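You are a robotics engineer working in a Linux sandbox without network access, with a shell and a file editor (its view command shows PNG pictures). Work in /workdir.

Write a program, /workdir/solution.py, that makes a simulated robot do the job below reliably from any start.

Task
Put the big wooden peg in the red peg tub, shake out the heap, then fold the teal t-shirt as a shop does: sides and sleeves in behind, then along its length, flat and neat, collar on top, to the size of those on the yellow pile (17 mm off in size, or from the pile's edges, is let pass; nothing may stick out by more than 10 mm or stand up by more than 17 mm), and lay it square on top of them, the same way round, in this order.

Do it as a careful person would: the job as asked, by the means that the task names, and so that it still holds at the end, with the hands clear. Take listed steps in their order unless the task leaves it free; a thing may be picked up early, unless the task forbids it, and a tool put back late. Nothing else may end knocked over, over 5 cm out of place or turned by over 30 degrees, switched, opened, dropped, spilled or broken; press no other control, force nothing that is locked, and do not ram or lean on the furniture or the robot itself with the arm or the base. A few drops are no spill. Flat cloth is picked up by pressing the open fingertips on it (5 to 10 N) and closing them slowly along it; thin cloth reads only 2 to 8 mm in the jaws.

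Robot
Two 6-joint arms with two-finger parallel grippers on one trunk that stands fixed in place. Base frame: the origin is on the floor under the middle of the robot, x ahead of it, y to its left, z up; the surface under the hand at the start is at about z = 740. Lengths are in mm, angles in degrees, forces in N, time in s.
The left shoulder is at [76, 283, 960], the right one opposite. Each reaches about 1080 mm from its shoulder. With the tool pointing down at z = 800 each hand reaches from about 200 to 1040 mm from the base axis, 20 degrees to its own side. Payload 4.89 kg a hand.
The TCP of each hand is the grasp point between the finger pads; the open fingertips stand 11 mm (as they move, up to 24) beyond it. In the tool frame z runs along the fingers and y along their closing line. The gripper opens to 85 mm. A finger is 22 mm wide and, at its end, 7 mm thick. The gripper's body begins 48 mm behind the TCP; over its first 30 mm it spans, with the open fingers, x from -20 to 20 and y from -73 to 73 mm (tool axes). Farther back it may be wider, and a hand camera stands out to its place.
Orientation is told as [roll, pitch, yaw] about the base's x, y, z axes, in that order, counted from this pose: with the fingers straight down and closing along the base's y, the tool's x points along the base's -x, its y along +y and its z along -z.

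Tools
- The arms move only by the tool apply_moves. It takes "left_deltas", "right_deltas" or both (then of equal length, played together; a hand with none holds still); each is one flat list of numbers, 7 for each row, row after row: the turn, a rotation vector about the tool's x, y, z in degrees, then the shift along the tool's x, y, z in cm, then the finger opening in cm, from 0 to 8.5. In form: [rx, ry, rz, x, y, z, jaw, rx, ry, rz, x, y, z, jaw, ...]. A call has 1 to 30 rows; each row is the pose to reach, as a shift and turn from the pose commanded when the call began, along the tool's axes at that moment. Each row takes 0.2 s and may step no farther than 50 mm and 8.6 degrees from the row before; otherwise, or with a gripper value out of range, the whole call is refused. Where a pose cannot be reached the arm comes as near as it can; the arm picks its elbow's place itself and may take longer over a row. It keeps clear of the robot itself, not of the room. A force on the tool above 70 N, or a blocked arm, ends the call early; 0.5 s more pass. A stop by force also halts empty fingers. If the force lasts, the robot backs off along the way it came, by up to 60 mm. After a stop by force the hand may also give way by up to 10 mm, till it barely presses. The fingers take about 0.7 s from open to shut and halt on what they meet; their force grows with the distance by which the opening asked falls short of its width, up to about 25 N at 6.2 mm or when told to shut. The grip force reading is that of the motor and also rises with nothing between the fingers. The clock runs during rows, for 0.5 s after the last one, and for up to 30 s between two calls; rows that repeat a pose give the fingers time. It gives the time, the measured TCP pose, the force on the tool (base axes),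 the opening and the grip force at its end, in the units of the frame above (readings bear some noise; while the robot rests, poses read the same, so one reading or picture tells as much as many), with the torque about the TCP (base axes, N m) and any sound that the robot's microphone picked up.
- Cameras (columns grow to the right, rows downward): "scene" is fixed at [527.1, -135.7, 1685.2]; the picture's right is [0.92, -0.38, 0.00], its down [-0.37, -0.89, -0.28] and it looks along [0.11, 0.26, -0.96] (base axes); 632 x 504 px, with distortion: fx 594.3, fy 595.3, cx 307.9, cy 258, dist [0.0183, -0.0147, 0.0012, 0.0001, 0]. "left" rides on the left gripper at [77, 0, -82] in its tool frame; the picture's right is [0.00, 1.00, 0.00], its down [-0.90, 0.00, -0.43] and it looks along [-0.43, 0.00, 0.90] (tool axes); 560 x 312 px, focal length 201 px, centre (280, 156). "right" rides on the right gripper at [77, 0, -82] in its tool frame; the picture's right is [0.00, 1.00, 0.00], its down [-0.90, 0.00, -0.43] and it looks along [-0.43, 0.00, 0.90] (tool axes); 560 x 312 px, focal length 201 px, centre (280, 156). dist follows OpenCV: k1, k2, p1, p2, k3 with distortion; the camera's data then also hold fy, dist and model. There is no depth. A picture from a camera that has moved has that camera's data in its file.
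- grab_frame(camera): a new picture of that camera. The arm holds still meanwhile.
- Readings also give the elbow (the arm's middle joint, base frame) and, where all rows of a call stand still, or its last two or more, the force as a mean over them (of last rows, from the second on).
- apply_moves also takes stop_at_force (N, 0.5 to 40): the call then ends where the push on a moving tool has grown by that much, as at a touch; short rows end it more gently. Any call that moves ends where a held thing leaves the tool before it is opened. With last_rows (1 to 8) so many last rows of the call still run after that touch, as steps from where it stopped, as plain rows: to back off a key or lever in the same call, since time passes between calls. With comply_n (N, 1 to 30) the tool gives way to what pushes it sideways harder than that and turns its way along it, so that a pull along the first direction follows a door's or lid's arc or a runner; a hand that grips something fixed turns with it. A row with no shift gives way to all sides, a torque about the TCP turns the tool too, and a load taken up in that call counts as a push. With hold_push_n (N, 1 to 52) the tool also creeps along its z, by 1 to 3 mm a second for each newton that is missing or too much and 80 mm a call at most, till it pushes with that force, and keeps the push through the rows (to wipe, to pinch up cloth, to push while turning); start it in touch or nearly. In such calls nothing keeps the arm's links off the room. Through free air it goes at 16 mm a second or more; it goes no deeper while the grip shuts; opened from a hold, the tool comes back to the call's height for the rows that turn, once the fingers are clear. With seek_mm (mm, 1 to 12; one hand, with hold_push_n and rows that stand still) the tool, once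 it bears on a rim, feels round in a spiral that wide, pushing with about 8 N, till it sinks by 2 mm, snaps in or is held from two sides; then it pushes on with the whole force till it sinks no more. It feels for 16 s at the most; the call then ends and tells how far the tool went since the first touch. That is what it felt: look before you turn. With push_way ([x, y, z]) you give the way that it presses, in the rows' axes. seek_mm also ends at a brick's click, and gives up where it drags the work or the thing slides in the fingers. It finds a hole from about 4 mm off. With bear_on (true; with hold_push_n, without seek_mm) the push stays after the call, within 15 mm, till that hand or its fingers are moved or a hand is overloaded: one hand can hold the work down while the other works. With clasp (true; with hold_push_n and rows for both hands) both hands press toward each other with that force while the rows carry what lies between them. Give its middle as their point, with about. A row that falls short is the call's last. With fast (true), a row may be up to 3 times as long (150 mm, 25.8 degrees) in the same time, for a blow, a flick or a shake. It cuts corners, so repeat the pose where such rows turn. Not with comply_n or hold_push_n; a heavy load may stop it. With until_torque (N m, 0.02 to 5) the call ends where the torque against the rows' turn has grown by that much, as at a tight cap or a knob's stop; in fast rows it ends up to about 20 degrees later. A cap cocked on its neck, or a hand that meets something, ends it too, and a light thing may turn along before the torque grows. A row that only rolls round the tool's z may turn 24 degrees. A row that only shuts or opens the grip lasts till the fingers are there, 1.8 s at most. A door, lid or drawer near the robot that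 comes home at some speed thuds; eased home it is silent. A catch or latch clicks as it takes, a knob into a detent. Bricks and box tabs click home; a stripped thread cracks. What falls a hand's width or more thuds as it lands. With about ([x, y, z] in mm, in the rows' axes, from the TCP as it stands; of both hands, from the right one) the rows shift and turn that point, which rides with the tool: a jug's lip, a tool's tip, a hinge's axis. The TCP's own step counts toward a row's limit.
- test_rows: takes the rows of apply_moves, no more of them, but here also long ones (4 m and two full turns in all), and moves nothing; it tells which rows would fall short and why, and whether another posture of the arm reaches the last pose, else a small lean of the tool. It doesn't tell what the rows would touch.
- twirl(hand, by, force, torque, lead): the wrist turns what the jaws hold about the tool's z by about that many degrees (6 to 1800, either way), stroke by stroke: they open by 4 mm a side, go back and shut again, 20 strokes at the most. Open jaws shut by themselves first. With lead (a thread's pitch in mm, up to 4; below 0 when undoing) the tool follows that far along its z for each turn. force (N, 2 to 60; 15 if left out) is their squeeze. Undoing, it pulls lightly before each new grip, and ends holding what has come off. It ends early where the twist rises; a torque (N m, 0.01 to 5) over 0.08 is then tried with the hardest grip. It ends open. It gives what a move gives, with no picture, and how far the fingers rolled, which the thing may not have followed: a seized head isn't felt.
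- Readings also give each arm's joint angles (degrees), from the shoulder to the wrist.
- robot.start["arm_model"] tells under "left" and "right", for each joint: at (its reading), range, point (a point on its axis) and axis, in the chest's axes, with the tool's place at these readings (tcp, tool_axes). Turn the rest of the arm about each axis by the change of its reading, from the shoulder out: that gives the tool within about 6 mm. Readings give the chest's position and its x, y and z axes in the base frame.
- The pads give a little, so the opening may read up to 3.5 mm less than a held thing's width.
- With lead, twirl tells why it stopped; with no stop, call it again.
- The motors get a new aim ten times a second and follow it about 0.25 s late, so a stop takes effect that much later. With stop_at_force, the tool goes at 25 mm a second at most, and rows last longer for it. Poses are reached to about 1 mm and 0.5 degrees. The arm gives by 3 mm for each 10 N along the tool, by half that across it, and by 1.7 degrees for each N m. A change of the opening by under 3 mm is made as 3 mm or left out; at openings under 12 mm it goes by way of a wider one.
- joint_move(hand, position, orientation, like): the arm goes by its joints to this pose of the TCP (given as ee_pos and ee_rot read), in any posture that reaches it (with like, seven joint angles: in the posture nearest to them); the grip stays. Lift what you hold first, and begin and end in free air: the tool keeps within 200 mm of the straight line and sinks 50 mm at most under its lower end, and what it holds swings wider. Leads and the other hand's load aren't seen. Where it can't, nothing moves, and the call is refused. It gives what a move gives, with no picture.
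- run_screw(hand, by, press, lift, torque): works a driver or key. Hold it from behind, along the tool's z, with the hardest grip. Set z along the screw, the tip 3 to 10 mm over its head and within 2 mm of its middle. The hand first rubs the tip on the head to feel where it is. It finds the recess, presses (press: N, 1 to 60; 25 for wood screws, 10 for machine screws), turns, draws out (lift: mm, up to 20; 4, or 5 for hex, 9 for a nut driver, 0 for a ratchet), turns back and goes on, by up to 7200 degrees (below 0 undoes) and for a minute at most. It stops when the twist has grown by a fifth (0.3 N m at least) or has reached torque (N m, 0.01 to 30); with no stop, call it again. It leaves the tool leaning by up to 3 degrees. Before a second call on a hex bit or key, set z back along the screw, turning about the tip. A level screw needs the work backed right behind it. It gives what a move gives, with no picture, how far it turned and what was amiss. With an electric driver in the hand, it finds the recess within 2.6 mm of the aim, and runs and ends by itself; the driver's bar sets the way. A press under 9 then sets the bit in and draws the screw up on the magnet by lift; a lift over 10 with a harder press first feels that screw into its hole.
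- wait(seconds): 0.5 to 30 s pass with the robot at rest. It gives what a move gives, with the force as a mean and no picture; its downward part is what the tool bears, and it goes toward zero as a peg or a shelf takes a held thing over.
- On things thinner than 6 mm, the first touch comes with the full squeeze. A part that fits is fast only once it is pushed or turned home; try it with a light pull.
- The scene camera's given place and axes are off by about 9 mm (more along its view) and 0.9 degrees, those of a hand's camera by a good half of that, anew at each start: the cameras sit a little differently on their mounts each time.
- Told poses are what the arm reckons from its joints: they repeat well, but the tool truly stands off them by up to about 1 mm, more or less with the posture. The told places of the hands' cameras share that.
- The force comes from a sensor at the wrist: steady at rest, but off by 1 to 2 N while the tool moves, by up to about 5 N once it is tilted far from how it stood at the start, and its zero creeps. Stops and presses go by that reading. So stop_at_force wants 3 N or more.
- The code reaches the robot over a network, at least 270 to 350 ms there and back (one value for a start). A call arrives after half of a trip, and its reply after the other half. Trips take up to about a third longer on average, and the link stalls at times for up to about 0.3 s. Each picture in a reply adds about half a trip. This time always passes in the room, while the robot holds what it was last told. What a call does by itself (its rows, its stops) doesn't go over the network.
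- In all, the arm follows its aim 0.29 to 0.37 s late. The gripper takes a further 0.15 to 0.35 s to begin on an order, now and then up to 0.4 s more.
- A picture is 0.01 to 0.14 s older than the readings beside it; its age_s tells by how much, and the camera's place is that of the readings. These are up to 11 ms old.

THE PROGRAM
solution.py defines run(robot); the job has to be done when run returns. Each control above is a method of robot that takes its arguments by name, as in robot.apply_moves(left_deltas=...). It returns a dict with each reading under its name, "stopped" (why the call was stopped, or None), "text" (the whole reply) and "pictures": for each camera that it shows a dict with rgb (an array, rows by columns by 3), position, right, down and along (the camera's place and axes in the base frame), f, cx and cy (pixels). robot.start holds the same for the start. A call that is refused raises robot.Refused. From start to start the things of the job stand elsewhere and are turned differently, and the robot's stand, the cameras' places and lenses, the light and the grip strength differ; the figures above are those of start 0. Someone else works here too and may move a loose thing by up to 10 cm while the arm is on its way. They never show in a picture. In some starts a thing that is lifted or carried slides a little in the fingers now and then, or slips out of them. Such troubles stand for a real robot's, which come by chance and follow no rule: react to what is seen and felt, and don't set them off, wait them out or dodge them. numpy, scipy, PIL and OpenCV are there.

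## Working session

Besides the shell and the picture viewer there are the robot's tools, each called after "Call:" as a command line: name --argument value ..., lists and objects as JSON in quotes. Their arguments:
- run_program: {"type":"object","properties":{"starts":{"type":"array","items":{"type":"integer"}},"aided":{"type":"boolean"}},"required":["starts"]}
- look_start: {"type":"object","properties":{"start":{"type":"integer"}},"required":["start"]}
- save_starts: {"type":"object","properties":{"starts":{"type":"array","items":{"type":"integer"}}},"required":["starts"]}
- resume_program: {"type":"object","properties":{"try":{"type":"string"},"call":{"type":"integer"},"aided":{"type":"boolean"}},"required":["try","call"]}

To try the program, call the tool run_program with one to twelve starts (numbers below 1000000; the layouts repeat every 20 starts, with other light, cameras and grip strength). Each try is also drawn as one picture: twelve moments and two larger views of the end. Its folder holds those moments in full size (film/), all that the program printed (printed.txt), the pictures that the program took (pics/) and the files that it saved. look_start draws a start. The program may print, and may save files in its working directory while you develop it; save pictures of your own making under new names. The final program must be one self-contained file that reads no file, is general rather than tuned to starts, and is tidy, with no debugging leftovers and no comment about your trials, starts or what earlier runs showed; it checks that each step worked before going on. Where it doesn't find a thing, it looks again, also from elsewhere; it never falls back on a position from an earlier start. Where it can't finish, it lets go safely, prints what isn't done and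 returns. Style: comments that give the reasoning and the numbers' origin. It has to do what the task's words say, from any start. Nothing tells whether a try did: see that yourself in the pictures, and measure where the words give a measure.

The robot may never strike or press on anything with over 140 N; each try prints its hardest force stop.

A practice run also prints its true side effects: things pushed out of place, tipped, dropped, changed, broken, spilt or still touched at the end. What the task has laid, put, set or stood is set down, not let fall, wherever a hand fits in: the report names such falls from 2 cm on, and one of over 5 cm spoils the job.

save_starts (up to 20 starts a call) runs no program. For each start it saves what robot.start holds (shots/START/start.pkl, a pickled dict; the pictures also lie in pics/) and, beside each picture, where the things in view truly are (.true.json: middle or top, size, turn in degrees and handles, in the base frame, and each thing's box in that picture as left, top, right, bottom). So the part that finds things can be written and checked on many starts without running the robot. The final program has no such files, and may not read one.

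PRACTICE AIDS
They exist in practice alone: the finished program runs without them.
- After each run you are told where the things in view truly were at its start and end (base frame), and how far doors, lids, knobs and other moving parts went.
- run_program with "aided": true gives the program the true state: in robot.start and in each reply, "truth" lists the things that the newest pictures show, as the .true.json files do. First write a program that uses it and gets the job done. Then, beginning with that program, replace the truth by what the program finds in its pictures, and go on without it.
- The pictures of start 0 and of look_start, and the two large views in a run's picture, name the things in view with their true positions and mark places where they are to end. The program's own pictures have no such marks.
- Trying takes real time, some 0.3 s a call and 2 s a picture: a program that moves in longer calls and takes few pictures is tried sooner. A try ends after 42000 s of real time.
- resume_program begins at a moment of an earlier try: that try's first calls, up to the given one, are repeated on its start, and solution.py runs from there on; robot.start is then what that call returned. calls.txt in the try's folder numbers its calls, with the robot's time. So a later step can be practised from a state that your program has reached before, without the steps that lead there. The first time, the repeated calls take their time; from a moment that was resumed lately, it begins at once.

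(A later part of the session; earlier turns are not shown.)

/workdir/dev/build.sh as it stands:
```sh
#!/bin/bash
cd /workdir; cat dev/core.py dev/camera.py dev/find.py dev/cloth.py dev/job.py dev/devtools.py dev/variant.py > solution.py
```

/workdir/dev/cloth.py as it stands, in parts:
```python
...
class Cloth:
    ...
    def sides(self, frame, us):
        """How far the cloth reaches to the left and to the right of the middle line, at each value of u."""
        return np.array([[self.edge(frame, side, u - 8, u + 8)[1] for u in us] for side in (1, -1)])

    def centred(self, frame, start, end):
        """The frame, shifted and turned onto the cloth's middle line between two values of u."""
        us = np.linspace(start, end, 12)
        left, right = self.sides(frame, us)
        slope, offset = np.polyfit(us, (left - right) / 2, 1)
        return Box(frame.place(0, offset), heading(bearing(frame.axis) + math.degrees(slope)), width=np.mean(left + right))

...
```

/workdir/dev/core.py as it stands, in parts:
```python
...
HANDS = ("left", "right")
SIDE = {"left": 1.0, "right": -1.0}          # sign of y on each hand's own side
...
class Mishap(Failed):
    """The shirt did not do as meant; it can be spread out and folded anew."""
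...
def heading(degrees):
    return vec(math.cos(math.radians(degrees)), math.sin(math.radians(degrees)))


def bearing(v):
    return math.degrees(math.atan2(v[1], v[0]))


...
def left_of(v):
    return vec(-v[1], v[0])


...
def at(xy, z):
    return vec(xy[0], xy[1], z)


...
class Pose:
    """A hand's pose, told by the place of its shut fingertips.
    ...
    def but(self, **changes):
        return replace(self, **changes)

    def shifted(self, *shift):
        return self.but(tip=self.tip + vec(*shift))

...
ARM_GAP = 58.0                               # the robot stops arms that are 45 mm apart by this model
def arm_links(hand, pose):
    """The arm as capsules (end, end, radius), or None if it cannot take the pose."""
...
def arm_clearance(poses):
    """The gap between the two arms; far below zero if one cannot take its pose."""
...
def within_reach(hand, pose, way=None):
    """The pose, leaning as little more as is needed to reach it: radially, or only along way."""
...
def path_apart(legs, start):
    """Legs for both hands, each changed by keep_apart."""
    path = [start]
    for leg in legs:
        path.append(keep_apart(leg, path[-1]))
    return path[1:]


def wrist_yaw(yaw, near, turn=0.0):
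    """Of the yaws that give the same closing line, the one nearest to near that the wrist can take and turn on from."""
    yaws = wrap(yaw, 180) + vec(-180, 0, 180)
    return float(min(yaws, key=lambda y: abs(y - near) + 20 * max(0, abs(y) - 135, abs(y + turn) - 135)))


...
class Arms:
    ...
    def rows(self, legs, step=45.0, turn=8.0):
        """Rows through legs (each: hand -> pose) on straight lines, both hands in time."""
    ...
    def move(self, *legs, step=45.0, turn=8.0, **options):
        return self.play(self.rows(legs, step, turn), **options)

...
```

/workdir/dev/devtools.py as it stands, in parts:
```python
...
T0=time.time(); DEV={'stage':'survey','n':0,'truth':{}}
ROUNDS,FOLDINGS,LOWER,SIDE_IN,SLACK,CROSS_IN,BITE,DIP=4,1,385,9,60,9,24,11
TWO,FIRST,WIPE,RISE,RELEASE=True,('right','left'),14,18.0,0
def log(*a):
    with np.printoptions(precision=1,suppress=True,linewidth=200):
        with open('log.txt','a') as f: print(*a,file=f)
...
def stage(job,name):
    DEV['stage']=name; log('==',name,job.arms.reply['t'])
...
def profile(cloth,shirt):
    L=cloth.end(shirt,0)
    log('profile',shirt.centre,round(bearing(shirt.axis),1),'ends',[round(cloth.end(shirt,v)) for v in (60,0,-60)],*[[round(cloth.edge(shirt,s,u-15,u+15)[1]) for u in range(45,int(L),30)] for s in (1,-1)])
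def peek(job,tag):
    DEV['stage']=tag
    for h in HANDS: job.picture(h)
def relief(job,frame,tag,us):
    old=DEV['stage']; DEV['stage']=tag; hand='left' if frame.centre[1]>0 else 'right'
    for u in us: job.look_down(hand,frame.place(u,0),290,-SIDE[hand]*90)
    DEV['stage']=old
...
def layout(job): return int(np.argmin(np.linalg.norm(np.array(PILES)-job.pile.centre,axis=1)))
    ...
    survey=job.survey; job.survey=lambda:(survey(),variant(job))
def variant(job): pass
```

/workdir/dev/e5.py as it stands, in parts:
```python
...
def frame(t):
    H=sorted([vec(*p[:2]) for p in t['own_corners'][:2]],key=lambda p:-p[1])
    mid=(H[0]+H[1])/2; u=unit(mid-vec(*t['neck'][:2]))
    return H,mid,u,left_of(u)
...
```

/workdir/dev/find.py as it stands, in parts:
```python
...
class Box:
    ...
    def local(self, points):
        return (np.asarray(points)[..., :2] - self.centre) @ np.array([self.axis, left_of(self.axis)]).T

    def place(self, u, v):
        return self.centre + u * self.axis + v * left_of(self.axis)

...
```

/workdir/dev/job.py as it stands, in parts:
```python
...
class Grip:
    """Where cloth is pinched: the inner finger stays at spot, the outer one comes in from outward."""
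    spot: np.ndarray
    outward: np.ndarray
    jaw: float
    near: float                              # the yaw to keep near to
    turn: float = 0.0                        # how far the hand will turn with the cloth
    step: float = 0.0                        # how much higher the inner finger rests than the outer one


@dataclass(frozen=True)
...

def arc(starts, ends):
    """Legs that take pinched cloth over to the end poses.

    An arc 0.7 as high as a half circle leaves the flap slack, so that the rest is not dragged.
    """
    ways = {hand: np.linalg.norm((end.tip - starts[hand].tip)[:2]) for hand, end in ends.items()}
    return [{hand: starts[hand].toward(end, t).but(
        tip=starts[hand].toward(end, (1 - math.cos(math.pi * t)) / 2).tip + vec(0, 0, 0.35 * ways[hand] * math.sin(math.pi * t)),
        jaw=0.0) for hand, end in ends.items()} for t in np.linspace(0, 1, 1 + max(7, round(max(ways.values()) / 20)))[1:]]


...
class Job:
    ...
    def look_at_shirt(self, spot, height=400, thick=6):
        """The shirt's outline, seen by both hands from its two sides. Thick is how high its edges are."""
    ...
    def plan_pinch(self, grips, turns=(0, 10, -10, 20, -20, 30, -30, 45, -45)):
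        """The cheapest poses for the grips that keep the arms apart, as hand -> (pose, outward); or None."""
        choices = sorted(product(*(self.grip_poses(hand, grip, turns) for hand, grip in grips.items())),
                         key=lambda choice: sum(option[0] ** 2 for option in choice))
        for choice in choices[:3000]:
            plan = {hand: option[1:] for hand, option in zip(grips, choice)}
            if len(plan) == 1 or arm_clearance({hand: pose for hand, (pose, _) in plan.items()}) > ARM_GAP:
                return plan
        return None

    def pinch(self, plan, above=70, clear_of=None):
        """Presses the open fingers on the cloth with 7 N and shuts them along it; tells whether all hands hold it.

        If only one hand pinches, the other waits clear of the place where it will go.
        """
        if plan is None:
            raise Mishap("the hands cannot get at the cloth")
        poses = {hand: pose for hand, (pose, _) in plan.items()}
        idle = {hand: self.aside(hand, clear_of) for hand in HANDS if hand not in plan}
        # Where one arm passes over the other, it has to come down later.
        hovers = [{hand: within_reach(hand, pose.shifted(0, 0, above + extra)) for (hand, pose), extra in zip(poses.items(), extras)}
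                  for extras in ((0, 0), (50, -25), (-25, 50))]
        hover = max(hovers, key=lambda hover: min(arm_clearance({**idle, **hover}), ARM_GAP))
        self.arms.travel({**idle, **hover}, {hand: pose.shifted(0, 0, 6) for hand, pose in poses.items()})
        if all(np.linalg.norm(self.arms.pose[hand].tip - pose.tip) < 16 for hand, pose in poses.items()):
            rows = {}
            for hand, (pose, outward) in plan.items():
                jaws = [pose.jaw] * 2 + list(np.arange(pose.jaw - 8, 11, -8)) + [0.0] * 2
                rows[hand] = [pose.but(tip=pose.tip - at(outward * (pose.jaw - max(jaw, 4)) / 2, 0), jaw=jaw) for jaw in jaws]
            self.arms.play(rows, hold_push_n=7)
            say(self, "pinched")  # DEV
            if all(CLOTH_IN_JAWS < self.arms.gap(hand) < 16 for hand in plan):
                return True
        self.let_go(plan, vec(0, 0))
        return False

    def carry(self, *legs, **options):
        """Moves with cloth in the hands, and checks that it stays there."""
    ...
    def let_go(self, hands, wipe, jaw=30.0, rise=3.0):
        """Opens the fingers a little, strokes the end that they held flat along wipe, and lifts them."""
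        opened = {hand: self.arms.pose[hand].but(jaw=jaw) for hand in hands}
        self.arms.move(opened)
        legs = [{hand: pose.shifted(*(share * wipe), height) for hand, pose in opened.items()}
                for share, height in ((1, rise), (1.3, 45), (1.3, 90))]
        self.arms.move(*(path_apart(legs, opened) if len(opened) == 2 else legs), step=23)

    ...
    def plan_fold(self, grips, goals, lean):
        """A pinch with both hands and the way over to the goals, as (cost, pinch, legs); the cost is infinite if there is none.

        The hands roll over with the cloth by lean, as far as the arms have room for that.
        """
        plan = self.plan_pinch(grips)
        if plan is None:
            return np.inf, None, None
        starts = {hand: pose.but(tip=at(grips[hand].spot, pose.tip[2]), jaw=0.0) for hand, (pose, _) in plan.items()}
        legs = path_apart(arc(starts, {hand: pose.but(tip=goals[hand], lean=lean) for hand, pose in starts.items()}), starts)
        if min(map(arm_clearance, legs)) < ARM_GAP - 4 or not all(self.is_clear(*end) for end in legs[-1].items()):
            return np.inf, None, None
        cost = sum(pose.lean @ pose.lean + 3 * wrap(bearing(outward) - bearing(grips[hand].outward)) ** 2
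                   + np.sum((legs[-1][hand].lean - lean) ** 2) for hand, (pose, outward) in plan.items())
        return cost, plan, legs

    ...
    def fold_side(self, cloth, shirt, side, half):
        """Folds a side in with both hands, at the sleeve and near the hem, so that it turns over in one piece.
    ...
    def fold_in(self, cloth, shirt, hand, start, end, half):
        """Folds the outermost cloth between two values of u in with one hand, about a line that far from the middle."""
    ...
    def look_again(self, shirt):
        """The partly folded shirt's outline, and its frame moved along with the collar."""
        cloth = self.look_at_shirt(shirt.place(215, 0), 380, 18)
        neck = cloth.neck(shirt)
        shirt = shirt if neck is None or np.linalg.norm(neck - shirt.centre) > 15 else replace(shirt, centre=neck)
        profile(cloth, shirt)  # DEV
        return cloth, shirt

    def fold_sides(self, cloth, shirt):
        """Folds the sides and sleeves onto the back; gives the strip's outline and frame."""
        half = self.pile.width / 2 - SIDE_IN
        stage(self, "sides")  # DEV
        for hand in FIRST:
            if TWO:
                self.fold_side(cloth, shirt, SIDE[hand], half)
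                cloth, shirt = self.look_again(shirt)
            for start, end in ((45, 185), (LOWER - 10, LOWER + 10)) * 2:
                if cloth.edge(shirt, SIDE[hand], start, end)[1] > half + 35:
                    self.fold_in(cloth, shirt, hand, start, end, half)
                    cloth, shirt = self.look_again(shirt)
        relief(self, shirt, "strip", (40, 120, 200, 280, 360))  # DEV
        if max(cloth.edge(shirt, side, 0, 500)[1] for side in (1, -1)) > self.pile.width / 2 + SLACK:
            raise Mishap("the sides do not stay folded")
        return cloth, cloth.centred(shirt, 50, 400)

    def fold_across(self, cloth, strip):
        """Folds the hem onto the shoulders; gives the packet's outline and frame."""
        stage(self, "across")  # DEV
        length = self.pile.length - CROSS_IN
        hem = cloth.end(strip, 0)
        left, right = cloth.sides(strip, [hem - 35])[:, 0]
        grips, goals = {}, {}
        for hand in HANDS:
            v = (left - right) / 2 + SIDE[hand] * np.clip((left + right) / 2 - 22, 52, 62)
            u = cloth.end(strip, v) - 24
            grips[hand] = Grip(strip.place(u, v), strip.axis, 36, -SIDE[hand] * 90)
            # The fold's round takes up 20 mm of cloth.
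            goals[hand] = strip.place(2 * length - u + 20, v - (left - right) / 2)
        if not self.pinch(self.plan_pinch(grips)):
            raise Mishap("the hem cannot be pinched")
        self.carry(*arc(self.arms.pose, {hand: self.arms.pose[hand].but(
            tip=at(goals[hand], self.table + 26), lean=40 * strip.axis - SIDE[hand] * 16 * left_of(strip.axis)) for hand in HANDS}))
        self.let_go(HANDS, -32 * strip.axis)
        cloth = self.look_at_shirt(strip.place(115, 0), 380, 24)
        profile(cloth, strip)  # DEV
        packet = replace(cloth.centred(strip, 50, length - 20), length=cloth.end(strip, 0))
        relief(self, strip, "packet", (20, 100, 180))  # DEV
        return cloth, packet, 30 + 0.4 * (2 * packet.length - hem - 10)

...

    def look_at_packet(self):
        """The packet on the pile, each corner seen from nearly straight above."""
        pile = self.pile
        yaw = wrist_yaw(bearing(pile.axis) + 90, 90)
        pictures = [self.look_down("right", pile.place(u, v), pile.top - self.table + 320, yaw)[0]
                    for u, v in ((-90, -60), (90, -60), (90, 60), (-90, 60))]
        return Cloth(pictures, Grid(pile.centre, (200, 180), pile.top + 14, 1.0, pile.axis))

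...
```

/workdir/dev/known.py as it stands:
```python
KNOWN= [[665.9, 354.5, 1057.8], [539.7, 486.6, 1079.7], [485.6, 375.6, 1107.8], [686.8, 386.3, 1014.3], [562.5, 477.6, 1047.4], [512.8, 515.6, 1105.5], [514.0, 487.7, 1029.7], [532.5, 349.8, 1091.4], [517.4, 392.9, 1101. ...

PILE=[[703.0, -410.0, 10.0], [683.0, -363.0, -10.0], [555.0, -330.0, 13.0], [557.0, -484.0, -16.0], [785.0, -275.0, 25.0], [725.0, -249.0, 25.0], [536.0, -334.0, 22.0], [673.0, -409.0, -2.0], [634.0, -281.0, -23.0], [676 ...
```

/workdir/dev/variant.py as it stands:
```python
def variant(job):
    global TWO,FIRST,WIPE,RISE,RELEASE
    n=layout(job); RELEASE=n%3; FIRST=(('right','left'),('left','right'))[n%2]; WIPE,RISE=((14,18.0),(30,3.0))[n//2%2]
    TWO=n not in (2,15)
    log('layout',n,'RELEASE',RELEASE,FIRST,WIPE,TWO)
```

```bash
cd /workdir; python3 - <<'E'
p='dev/job.py'; s=open(p).read()
old=s[s.index('    def fold_sides(self, cloth, shirt):'):s.index('    def look_at_packet(self):')]
new='''    def fold_sides(self, cloth, shirt):
        """Folds the sides and sleeves onto the back; gives the strip's outline and frame."""
        half = self.pile.width / 2 - SIDE_IN
        stage(self, "sides")  # DEV
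        for hand in FIRST:
            self.fold_side(cloth, shirt, SIDE[hand], half)
            cloth, shirt = self.look_again(shirt)
            for start, end in ((45, 185), (LOWER - 10, LOWER + 10)) * 2:
                if cloth.edge(shirt, SIDE[hand], start, end)[1] > half + 35:
                    self.fold_in(cloth, shirt, hand, start, end, half)
                    cloth, shirt = self.look_again(shirt)
            # The second side makes up for what the first one is off.
            folded = cloth.sides(shirt, range(50, 211, 20))[HANDS.index(hand)].mean()
            half += np.clip(half - 2 - folded, -10, 10)
        if max(cloth.edge(shirt, side, 0, 500)[1] for side in (1, -1)) > self.pile.width / 2 + SLACK:
            raise Mishap("the sides do not stay folded")
        return cloth, cloth.centred(shirt, 50, 400)

    def fold_across(self, cloth, strip):
        """Folds the hem onto the shoulders; gives the packet's outline and frame."""
        stage(self, "across")  # DEV
        length = self.pile.length - CROSS_IN
        for bite in (24, 32, 32):
            left, right = cloth.sides(strip, [cloth.end(strip, 0) - 35])[:, 0]
            grips, goals = {}, {}
            for hand in HANDS:
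                v = SIDE[hand] * np.clip((left + right) / 2 - 24, 52, 70)
                u = cloth.end(strip, (left - right) / 2 + v) - bite
                grips[hand] = Grip(strip.place(u, (left - right) / 2 + v), strip.axis, bite + 12, -SIDE[hand] * 90)
                # The fold's round takes up 20 mm of cloth.
                goals[hand] = at(strip.place(2 * length - u + 20, v), self.table + 26)
            if self.pinch(self.plan_pinch(grips)):
                break
            cloth = self.look_at_shirt(strip.place(215, 0), 380, 18)
        else:
            raise Mishap("the hem cannot be pinched")
        ends = {hand: pose.but(tip=goals[hand], lean=40 * strip.axis) for hand, pose in self.arms.pose.items()}
        self.carry(*path_apart(arc(self.arms.pose, ends), self.arms.pose))
        self.let_go(HANDS, -32 * strip.axis)
        cloth = self.look_at_shirt(strip.place(115, 0), 380, 24)
        profile(cloth, strip)  # DEV
        packet = replace(cloth.centred(strip, 50, length - 20), length=cloth.end(strip, 0))
        relief(self, strip, "packet", (20, 100, 180))  # DEV
        return cloth, packet

    def lay_on_pile(self, cloth, packet):
        """Takes the packet by its shoulders, turns it face up in the air and draws it onto the pile from the near edge.

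        Held from its sides, all layers keep their lengths and the collar stays free.
        """
        stage(self, "pile")  # DEV
        grips = {hand: Grip(packet.place(HOLD, SIDE[hand] * (edge - BITE)), heading(bearing(packet.axis) + SIDE[hand] * (180 - PHI)),
                            (BITE + 13 + 11 * math.cos(math.radians(PHI))) / math.sin(math.radians(PHI)), SIDE[hand] * (90 - PHI), step=DIP)
                 for hand, edge in zip(HANDS, cloth.sides(packet, [HOLD])[:, 0])}
        plan = self.plan_pinch(grips, turns=(0, 10, -10))
        if not self.pinch(plan, above=90):
            raise Mishap("the shoulders cannot be pinched")
        pile, held = self.pile, dict(self.arms.pose)
        hang = packet.length - HOLD + 10

        def poses(frame, u, z, roll):
            """Both hands at u in a frame, with the packet turned over by that share of half a turn."""
            result = {}
            for hand, pose in held.items():
                slant = 90 - SIDE[hand] * (pose.yaw - bearing(packet.axis))
                tip = at(frame.place(u, packet.local(pose.tip)[1] + 2 * SIDE[hand]), z)
                way = heading(bearing(frame.axis) - SIDE[hand] * (slant + roll * (180 - 2 * slant)))
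                leaning = within_reach(hand, Pose(tip, SIDE[hand] * 90, min(20 + 80 * roll, LEAN) * way, 0.0))
                yaw = bearing(frame.axis) + SIDE[hand] * (90 - slant + 2 * slant * roll)
                while abs(yaw) > 100 and not arm_links(hand, leaning.but(yaw=yaw + 8 * SIDE[hand])):
                    yaw -= 3 * SIDE[hand]
                result[hand] = leaning.but(yaw=yaw)
            return result

        end = packet.length / 2 - HOLD
        near = end - hang - DRAG
        self.carry(*path_apart([poses(packet, HOLD + 30, self.table + 70, 0.15),
                                poses(packet, HOLD + 95, self.table + hang - 20, 0.4),
                                poses(packet, HOLD + 115, pile.top + hang + 25, 0.5),
                                poses(pile, near, pile.top + hang + 25, 0.5)], held), step=28)
        peek(self, "hang")  # DEV
        self.carry(*path_apart([poses(pile, near, pile.top + hang - 5, 0.5),
                                poses(pile, near + 0.45 * hang, pile.top + 0.62 * hang, 0.75),
                                poses(pile, end - DRAG - 15, pile.top + 42, 0.95),
                                poses(pile, end, pile.top + 20, 1.0)], self.arms.pose), step=20)
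        peek(self, "laid")  # DEV
        opened = {hand: pose.but(jaw=30.0) for hand, pose in self.arms.pose.items()}
        self.arms.move(opened)
        peek(self, "open")  # DEV
        self.arms.move(*[{hand: pose.shifted(*(out * SIDE[hand] * left_of(pile.axis)), up) for hand, pose in opened.items()}
                         for out, up in (((45, 0), (60, 40), (60, 110)), ((40, 35), (55, 110)))[RELEASE]], step=20)

'''
s=s.replace(old,new)
open(p,'w').write(s)
p='dev/devtools.py'; s=open(p).read()
s=s.replace("4,1,385,9,60,9,24,11","4,1,385,-4,60,7,26,9").replace("TWO,FIRST,WIPE,RISE,RELEASE=True,('right','left'),14,18.0,0","FIRST,RELEASE,PHI,HOLD,LEAN,DRAG=('right','left'),0,62,52,42,25")
open(p,'w').write(s)
open('dev/variant.py','w').write('''def variant(job):
    global FIRST,RELEASE,PHI,HOLD
    n=layout(job); PHI,HOLD=((45,50),(62,53),(80,56))[n%3]; RELEASE=n//3%2; FIRST=(('right','left'),('left','right'))[n%2]
    log('layout',n,'PHI',PHI,'RELEASE',RELEASE,FIRST)
''')
E
bash dev/build.sh; time python3 dev/dry.py | cut -c1-200 | head -70
```

```text
  L0 pile t202 clr 44 [([585, 45, 744], 45, [-1, -11]), ([585, -114, 744], -45, [-1, 11])]
  L0 pile t202 clr 38 [([588, 42, 744], 45, [-1, -11]), ([588, -111, 744], -45, [-1, 11])]
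  L0 pile t202 clr 32 [([591, 40, 744], 45, [-1, -11]), ([591, -108, 744], -45, [-1, 11])]
L0 done t 237 calls 78 cpu 12 clr 17 []
  L1 pile t194 clr 48 [([547, 137, 742], 28, [4, -8]), ([547, -14, 742], -28, [4, 8])]
  L1 pile t194 clr 41 [([548, 133, 742], 28, [4, -8]), ([548, -11, 742], -28, [4, 8])]
  L1 pile t195 clr 28 [([552, 127, 742], 28, [4, -8]), ([552, -5, 742], -28, [4, 8])]
L1 done t 231 calls 78 cpu 14 clr 28 []
  L2 pile t193 clr 41 [([465, 142, 742], 10, [2, -10]), ([464, -3, 742], -10, [2, 10])]
  L2 pile t193 clr 27 [([466, 136, 742], 10, [2, -10]), ([465, 4, 742], -10, [2, 10])]
L2 done t 232 calls 79 cpu 13 clr 27 []
  L3 pile t200 clr 48 [([482, 53, 744], 45, [-1, -11]), ([482, -111, 744], -45, [-1, 11])]
  L3 pile t200 clr 42 [([485, 50, 744], 45, [-1, -11]), ([485, -108, 744], -45, [-1, 11])]
  L3 pile t201 clr 36 [([488, 47, 744], 45, [-1, -11]), ([488, -105, 744], -45, [-1, 11])]
L3 done t 236 calls 78 cpu 14 clr 15 []
  L4 pile t200 clr 42 [([599, 153, 742], 28, [4, -8]), ([598, 8, 742], -28, [4, 8])]
  L4 pile t200 clr 30 [([602, 147, 742], 28, [4, -8]), ([602, 14, 742], -28, [4, 8])]
L4 done t 236 calls 79 cpu 12 clr 30 []
  L5 pile t194 clr 41 [([604, 209, 742], 10, [2, -10]), ([604, 64, 742], -10, [2, 10])]
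  L5 pile t194 clr 27 [([605, 202, 742], 10, [2, -10]), ([605, 70, 742], -10, [2, 10])]
L5 done t 231 calls 79 cpu 13 clr 27 []
  L6 pile t196 clr 44 [([385, 140, 744], 45, [-1, -11]), ([385, -19, 744], -45, [-1, 11])]
  L6 pile t196 clr 38 [([388, 137, 744], 45, [-1, -11]), ([388, -17, 744], -45, [-1, 11])]
  L6 pile t196 clr 32 [([391, 134, 744], 45, [-1, -11]), ([391, -14, 744], -45, [-1, 11])]
L6 done t 232 calls 77 cpu 10 clr 17 []
  L7 pile t198 clr 48 [([547, 77, 742], 28, [4, -8]), ([547, -74, 742], -28, [4, 8])]
  L7 pile t198 clr 41 [([548, 73, 742], 28, [4, -8]), ([548, -71, 742], -28, [4, 8])]
  L7 pile t198 clr 28 [([552, 67, 742], 28, [4, -8]), ([552, -65, 742], -28, [4, 8])]
L7 done t 234 calls 79 cpu 11 clr 28 []
  L8 pile t196 clr 41 [([474, 162, 742], 10, [2, -10]), ([474, 17, 742], -10, [2, 10])]
  L8 pile t196 clr 27 [([476, 155, 742], 10, [2, -10]), ([476, 23, 742], -10, [2, 10])]
L8 done t 233 calls 79 cpu 11 clr 27 []
  L9 pile t199 clr 48 [([482, 198, 744], 45, [-1, -11]), ([482, 34, 744], -45, [-1, 11])]
  L9 pile t199 clr 42 [([485, 195, 744], 45, [-1, -11]), ([485, 37, 744], -45, [-1, 11])]
  L9 pile t200 clr 36 [([488, 192, 744], 45, [-1, -11]), ([488, 40, 744], -45, [-1, 11])]
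L9 done t 234 calls 78 cpu 12 clr 15 []
  L10 pile t193 clr 48 [([496, 225, 742], 28, [4, -8]), ([496, 74, 742], -28, [4, 8])]
  L10 pile t193 clr 41 [([498, 222, 742], 28, [4, -8]), ([498, 78, 742], -28, [4, 8])]
  L10 pile t194 clr 28 [([501, 216, 742], 28, [4, -8]), ([501, 84, 742], -28, [4, 8])]
L10 done t 229 calls 78 cpu 11 clr 28 []
  L11 pile t196 clr 41 [([514, 159, 742], 10, [2, -10]), ([514, 14, 742], -10, [2, 10])]
  L11 pile t196 clr 27 [([515, 152, 742], 10, [2, -10]), ([515, 20, 742], -10, [2, 10])]
L11 done t 234 calls 80 cpu 10 clr 27 []
  L12 pile t202 clr 43 [([435, 80, 744], 45, [-1, -11]), ([435, -79, 744], -45, [-1, 11])]
  L12 pile t202 clr 38 [([438, 77, 744], 45, [-1, -11]), ([438, -77, 744], -45, [-1, 11])]
  L12 pile t202 clr 32 [([441, 74, 744], 45, [-1, -11]), ([441, -74, 744], -45, [-1, 11])]
L12 done t 237 calls 78 cpu 10 clr 17 []
  L13 pile t197 clr 48 [([447, 27, 742], 28, [4, -8]), ([447, -124, 742], -28, [4, 8])]
  L13 pile t197 clr 41 [([448, 23, 742], 28, [4, -8]), ([448, -121, 742], -28, [4, 8])]
  L13 pile t197 clr 28 [([452, 17, 742], 28, [4, -8]), ([452, -115, 742], -28, [4, 8])]
L13 done t 233 calls 78 cpu 10 clr 28 []
  L14 pile t192 clr 41 [([505, 177, 742], 10, [2, -10]), ([504, 32, 742], -10, [2, 10])]
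  L14 pile t192 clr 27 [([506, 171, 742], 10, [2, -10]), ([505, 39, 742], -10, [2, 10])]
L14 done t 229 calls 78 cpu 15 clr 27 []
  L15 pile t195 clr 48 [([532, 98, 744], 45, [-1, -11]), ([532, -66, 744], -45, [-1, 11])]
  L15 pile t195 clr 42 [([535, 95, 744], 45, [-1, -11]), ([535, -63, 744], -45, [-1, 11])]
  L15 pile t196 clr 36 [([538, 92, 744], 45, [-1, -11]), ([538, -60, 744], -45, [-1, 11])]
L15 done t 230 calls 78 cpu 14 clr 15 []
  L16 pile t201 clr 42 [([499, 198, 742], 28, [4, -8]), ([499, 53, 742], -28, [4, 8])]
  L16 pile t201 clr 29 [([502, 191, 742], 28, [4, -8]), ([502, 59, 742], -28, [4, 8])]
L16 done t 237 calls 79 cpu 13 clr 29 []
  L17 pile t196 clr 41 [([504, 229, 742], 10, [2, -10]), ([504, 84, 742], -10, [2, 10])]
  L17 pile t196 clr 27 [([505, 222, 742], 10, [2, -10]), ([505, 90, 742], -10, [2, 10])]
L17 done t 232 calls 79 cpu 11 clr 27 []
  L18 pile t194 clr 44 [([535, 275, 744], 45, [-1, -11]), ([535, 115, 744], -45, [-1, 11])]
  L18 pile t194 clr 38 [([538, 272, 744], 45, [-1, -11]), ([537, 118, 744], -45, [-1, 11])]
  L18 pile t194 clr 32 [([541, 269, 744], 45, [-1, -11]), ([540, 121, 744], -45, [-1, 11])]
L18 done t 230 calls 77 cpu 15 clr 17 []
  L19 pile t194 clr 48 [([597, 127, 742], 28, [4, -8]), ([597, -24, 742], -28, [4, 8])]
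  L19 pile t195 clr 41 [([598, 123, 742], 28, [4, -8]), ([598, -21, 742], -28, [4, 8])]
real	2m9.314s
user	4m9.051s
sys	0m2.690s
```

```bash
cd /workdir; python3 - <<'E'
p='dev/job.py'; s=open(p).read()
s=s.replace('''            if len(plan) == 1 or arm_clearance({hand: pose for hand, (pose, _) in plan.items()}) > ARM_GAP:
                return plan
''','''            if len(plan) == 1 or all(
                    arm_clearance({hand: closing(*plan[hand], jaw) for hand in HANDS}) > ARM_GAP for jaw in (85.0, 0.0)):
                return plan
''')
s=s.replace('''                rows[hand] = [pose.but(tip=pose.tip - at(outward * (pose.jaw - max(jaw, 4)) / 2, 0), jaw=jaw) for jaw in jaws]
''','''                rows[hand] = [closing(pose, outward, jaw) for jaw in jaws]
''')
s=s.replace('''def arc(starts, ends):''','''def closing(pose, outward, jaw):
    """A pinching pose shut to that opening, moved so that its inner finger stays in place."""
    jaw = min(jaw, pose.jaw)
    return pose.but(tip=pose.tip - at(outward * (pose.jaw - max(jaw, 4)) / 2, 0), jaw=jaw)


def arc(starts, ends):''')
s=s.replace('''starts = {hand: pose.but(tip=at(grips[hand].spot, pose.tip[2]), jaw=0.0) for hand, (pose, _) in plan.items()}''','''starts = {hand: closing(*plan[hand], 0.0) for hand in HANDS}''')
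open(p,'w').write(s)
E
bash dev/build.sh; time python3 dev/dry.py | cut -c1-200 | head -60; for i in 0 1 2 3; do grep -A12 "== pile" /tmp/dry/$i/log.txt | grep -E "pinched|carried" | sed 's/F\[[^]]*\] gap [0-9.]*//g' | cut -c1-160; done
```

```text
L0 done t 238 calls 78 cpu 13 clr 56 []
L1 done t 231 calls 78 cpu 14 clr 56 []
L3 done t 237 calls 79 cpu 11 clr 57 []
L2 done t 232 calls 79 cpu 11 clr 57 []
L4 done t 236 calls 79 cpu 12 clr 58 []
L5 done t 234 calls 79 cpu 14 clr 54 []
L6 done t 234 calls 78 cpu 12 clr 54 []
L7 done t 235 calls 79 cpu 12 clr 54 []
L8 done t 233 calls 79 cpu 13 clr 56 []
L9 done t 235 calls 78 cpu 15 clr 57 []
L10 done t 229 calls 78 cpu 13 clr 55 []
L11 done t 234 calls 80 cpu 15 clr 55 []
L12 done t 237 calls 78 cpu 11 clr 58 []
L13 done t 233 calls 78 cpu 12 clr 58 []
L14 done t 229 calls 78 cpu 16 clr 56 []
L15 done t 231 calls 78 cpu 12 clr 52 []
L16 done t 238 calls 80 cpu 11 clr 57 []
L17 done t 234 calls 80 cpu 12 clr 53 []
L18 done t 230 calls 77 cpu 10 clr 57 []
L19 done t 233 calls 79 cpu 12 clr 54 []
    pinched t 202.9 w12 | l [599, 32, 746] y45 l[-9, -19]  | r [598, -101, 746] y-45 l[-12, 22]  clr 60
    carried t 209.8 w13 | l [552, -367, 989] y100 l[7, -42]  | r [576, -501, 989] y-80 l[-7, 42]  clr 117
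    carried t 215.3 w13 | l [746, -333, 811] y121 l[-10, -50]  | r [770, -467, 811] y-125 l[-35, 25]  clr 117
    pinched t 195.0 w13 | l [552, 127, 746] y28 l[-13, -17]  | r [552, -5, 746] y-28 l[-17, 19]  clr 59
    carried t 201.9 w14 | l [556, -272, 984] y80 l[-7, -40]  | r [533, -405, 984] y-100 l[8, 41]  clr 112
    carried t 207.4 w14 | l [746, -305, 811] y127 l[-14, -46]  | r [723, -439, 811] y-162 l[-13, 39]  clr 119
    pinched t 193.6 w11 | l [466, 136, 746] y10 l[25, -6]  | r [465, 4, 747] y-10 l[-26, 15]  clr 59
    carried t 202.0 w11 | l [402, -296, 982] y103 l[9, -42]  | r [433, -428, 982] y-77 l[-9, 39]  clr 114
    carried t 207.3 w11 | l [589, -253, 811] y117 l[3, -42]  | r [619, -385, 811] y-157 l[-17, 39]  clr 122
    pinched t 201.7 w10 | l [498, 37, 746] y45 l[-9, -19]  | r [498, -94, 746] y-45 l[-12, 22]  clr 59
    carried t 209.7 w10 | l [440, -381, 987] y74 l[-11, -40]  | r [403, -510, 987] y-106 l[11, 40]  clr 111
    carried t 215.2 w10 | l [629, -434, 811] y110 l[-15, -50]  | r [592, -564, 811] y-151 l[-21, 37]  clr 120
real	2m9.154s
user	4m9.492s
sys	0m2.644s
```

```bash
cd /workdir; python3 - <<'E'
p='dev/job.py'; s=open(p).read()
s=s.replace("SIDE[hand] * (90 - PHI), step=DIP)","-SIDE[hand] * (90 + PHI), step=DIP)")
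old=s[s.index("                slant = 90 - SIDE[hand]"):s.index("            return result")]
new='''                slant = -SIDE[hand] * (pose.yaw - bearing(packet.axis)) - 90
                way = heading(bearing(frame.axis) - SIDE[hand] * (slant + roll * (180 - 2 * slant)))
                result[hand] = Pose(at(frame.place(u, packet.local(pose.tip)[1] + 2 * SIDE[hand]), z),
                                    bearing(frame.axis) - SIDE[hand] * (90 + slant * (1 - 2 * roll)), min(20 + 80 * roll, LEAN) * way, 0.0)
'''
s=s.replace(old,new)
open(p,'w').write(s)
p='dev/core.py'; s=open(p).read()
s=s.replace('''    return float(min(yaws, key=lambda y: abs(y - near) + 20 * max(0, abs(y) - 135, abs(y + turn) - 135)))''','''    limit = max(135, abs(near) + 15)
    return float(min(yaws, key=lambda y: abs(y - near) + 20 * max(0, abs(y) - limit, abs(y + turn) - limit)))''')
open(p,'w').write(s)
E
grep -n "wrist_yaw(" dev/job.py | cut -c1-170; bash dev/build.sh; time python3 dev/dry.py | cut -c1-200 | head -60; for i in 0 1 2 3 17 18; do grep -A12 "== pile" /tmp/dry/$i/log.txt | grep -E "pinched|carried" | sed 's/F\[[^]]*\] gap [0-9.]*//g' | cut -c1-160; done
```

```text
154:            pictures = self.look_down("right", self.pile.centre, 360, wrist_yaw(bearing(self.pile.axis) + 90, 90))
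169:            yaw = wrist_yaw(bearing(self.tub.axis), self.arms.pose[hand].yaw)
184:        yaw = wrist_yaw(bearing(self.peg.axis), self.arms.pose[hand].yaw)
190:        grip = Pose(at(peg.centre, self.table + 2), wrist_yaw(bearing(peg.axis), yaw), jaw=50.0)
209:            yaw = wrist_yaw(bearing(self.tub.axis), self.arms.pose[hand].yaw)
290:                        wrist_yaw(bearing(outward) - 90, grip.near, grip.turn),
630:        yaw = wrist_yaw(bearing(pile.axis) + 90, 90)
Not done: fold the shirt and lay it on the pile (the shirt does not come to lie flat).
L1 hem t 99 calls 38 cpu 5 clr 56 ['the right hand cannot reach [ 744. -258.  813.]', 'the right hand cannot reach [ 744. -258.  813.]']
L0 done t 229 calls 78 cpu 12 clr 56 []
L2 done t 223 calls 78 cpu 13 clr 57 []
L3 done t 227 calls 78 cpu 12 clr 57 []
L4 done t 226 calls 78 cpu 13 clr 58 []
L5 done t 226 calls 78 cpu 14 clr 54 []
L6 done t 223 calls 78 cpu 10 clr 54 []
L7 done t 227 calls 78 cpu 12 clr 54 []
L8 done t 225 calls 78 cpu 13 clr 56 []
L9 done t 225 calls 78 cpu 12 clr 57 []
L10 done t 220 calls 77 cpu 13 clr 55 []
L11 done t 225 calls 79 cpu 13 clr 55 []
L12 done t 228 calls 78 cpu 11 clr 58 []
L13 done t 224 calls 77 cpu 11 clr 58 []
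L14 done t 221 calls 77 cpu 16 clr 56 []
L15 done t 221 calls 78 cpu 11 clr 52 []
L16 done t 228 calls 79 cpu 11 clr 57 []
L17 done t 225 calls 79 cpu 11 clr 53 []
L18 done t 221 calls 77 cpu 12 clr 57 []
L19 done t 223 calls 78 cpu 16 clr 54 []
    pinched t 197.7 w12 | l [599, 32, 744] y-135 l[-4, -13]  | r [598, -101, 744] y135 l[-3, 13]  clr 61
    carried t 204.2 w12 | l [552, -367, 989] y-80 l[7, -41]  | r [576, -501, 989] y100 l[-7, 40]  clr 127
    carried t 209.7 w12 | l [746, -333, 811] y-35 l[-10, -50]  | r [770, -467, 811] y55 l[-36, 24]  clr 120
    pinched t 189.8 w12 | l [466, 136, 746] y-170 l[25, -6]  | r [465, 4, 747] y170 l[-26, 15]  clr 59
    carried t 198.2 w13 | l [402, -296, 982] y-77 l[9, -42]  | r [433, -428, 982] y103 l[-9, 39]  clr 127
    carried t 203.5 w13 | l [589, -253, 811] y3 l[3, -42]  | r [619, -385, 811] y23 l[-17, 39]  clr 118
    pinched t 196.7 w11 | l [498, 37, 744] y-135 l[-4, -13]  | r [498, -94, 744] y135 l[-4, 13]  clr 60
    carried t 203.4 w11 | l [440, -381, 987] y-106 l[-11, -40]  | r [403, -510, 987] y74 l[12, 40]  clr 125
    carried t 208.9 w11 | l [629, -434, 811] y-61 l[-12, -46]  | r [592, -564, 811] y29 l[-20, 36]  clr 118
    pinched t 192.5 w10 | l [505, 222, 746] y-170 l[25, -6]  | r [505, 90, 747] y170 l[-26, 15]  clr 59
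    carried t 200.5 w10 | l [524, -178, 981] y-82 l[6, -42]  | r [543, -313, 981] y98 l[-6, 42]  clr 127
    carried t 205.8 w11 | l [713, -152, 811] y-2 l[0, -42]  | r [731, -286, 811] y18 l[-13, 40]  clr 118
    pinched t 190.4 w11 | l [549, 261, 744] y-135 l[-4, -13]  | r [548, 129, 744] y135 l[-3, 13]  clr 61
    carried t 196.7 w11 | l [563, -110, 988] y-100 l[-6, -41]  | r [539, -244, 988] y80 l[7, 41]  clr 127
    carried t 202.2 w12 | l [757, -144, 811] y-55 l[-25, -33]  | r [734, -279, 811] y35 l[-25, 36]  clr 117
real	2m4.846s
user	3m58.828s
sys	0m2.662s
```

```bash
cd /workdir; python3 - <<'E'
p='dev/job.py'; s=open(p).read()
s=s.replace("-SIDE[hand] * (90 + PHI), step=DIP)","-SIDE[hand] * (90 + PHI), step=DIP, most=190)")
s=s.replace("wrist_yaw(bearing(outward) - 90, grip.near, grip.turn),","wrist_yaw(bearing(outward) - 90, grip.near, grip.turn, grip.most),")
s=s.replace("""than the outer one
""","""than the outer one
    most: float = 135.0                      # the largest yaw, either way
""",1)
open(p,'w').write(s)
p='dev/core.py'; s=open(p).read()
s=s.replace("    limit = max(135, abs(near) + 15)\n","").replace("def wrist_yaw(yaw, near, turn=0.0):","def wrist_yaw(yaw, near, turn=0.0, most=135.0):").replace("abs(y) - limit, abs(y + turn) - limit","abs(y) - most, abs(y + turn) - most")
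open(p,'w').write(s)
E
bash dev/build.sh; time python3 dev/dry.py 1 2 13 14 18 19| cut -c1-200 | head -60
```

```text
L2 done t 226 calls 78 cpu 16 clr 57 []
L1 done t 225 calls 77 cpu 16 clr 56 []
L13 done t 228 calls 77 cpu 13 clr 58 []
L14 done t 224 calls 77 cpu 20 clr 56 []
L18 done t 224 calls 77 cpu 12 clr 57 []
L19 done t 226 calls 78 cpu 14 clr 54 []
real	0m51.136s
user	1m30.495s
sys	0m0.996s
```

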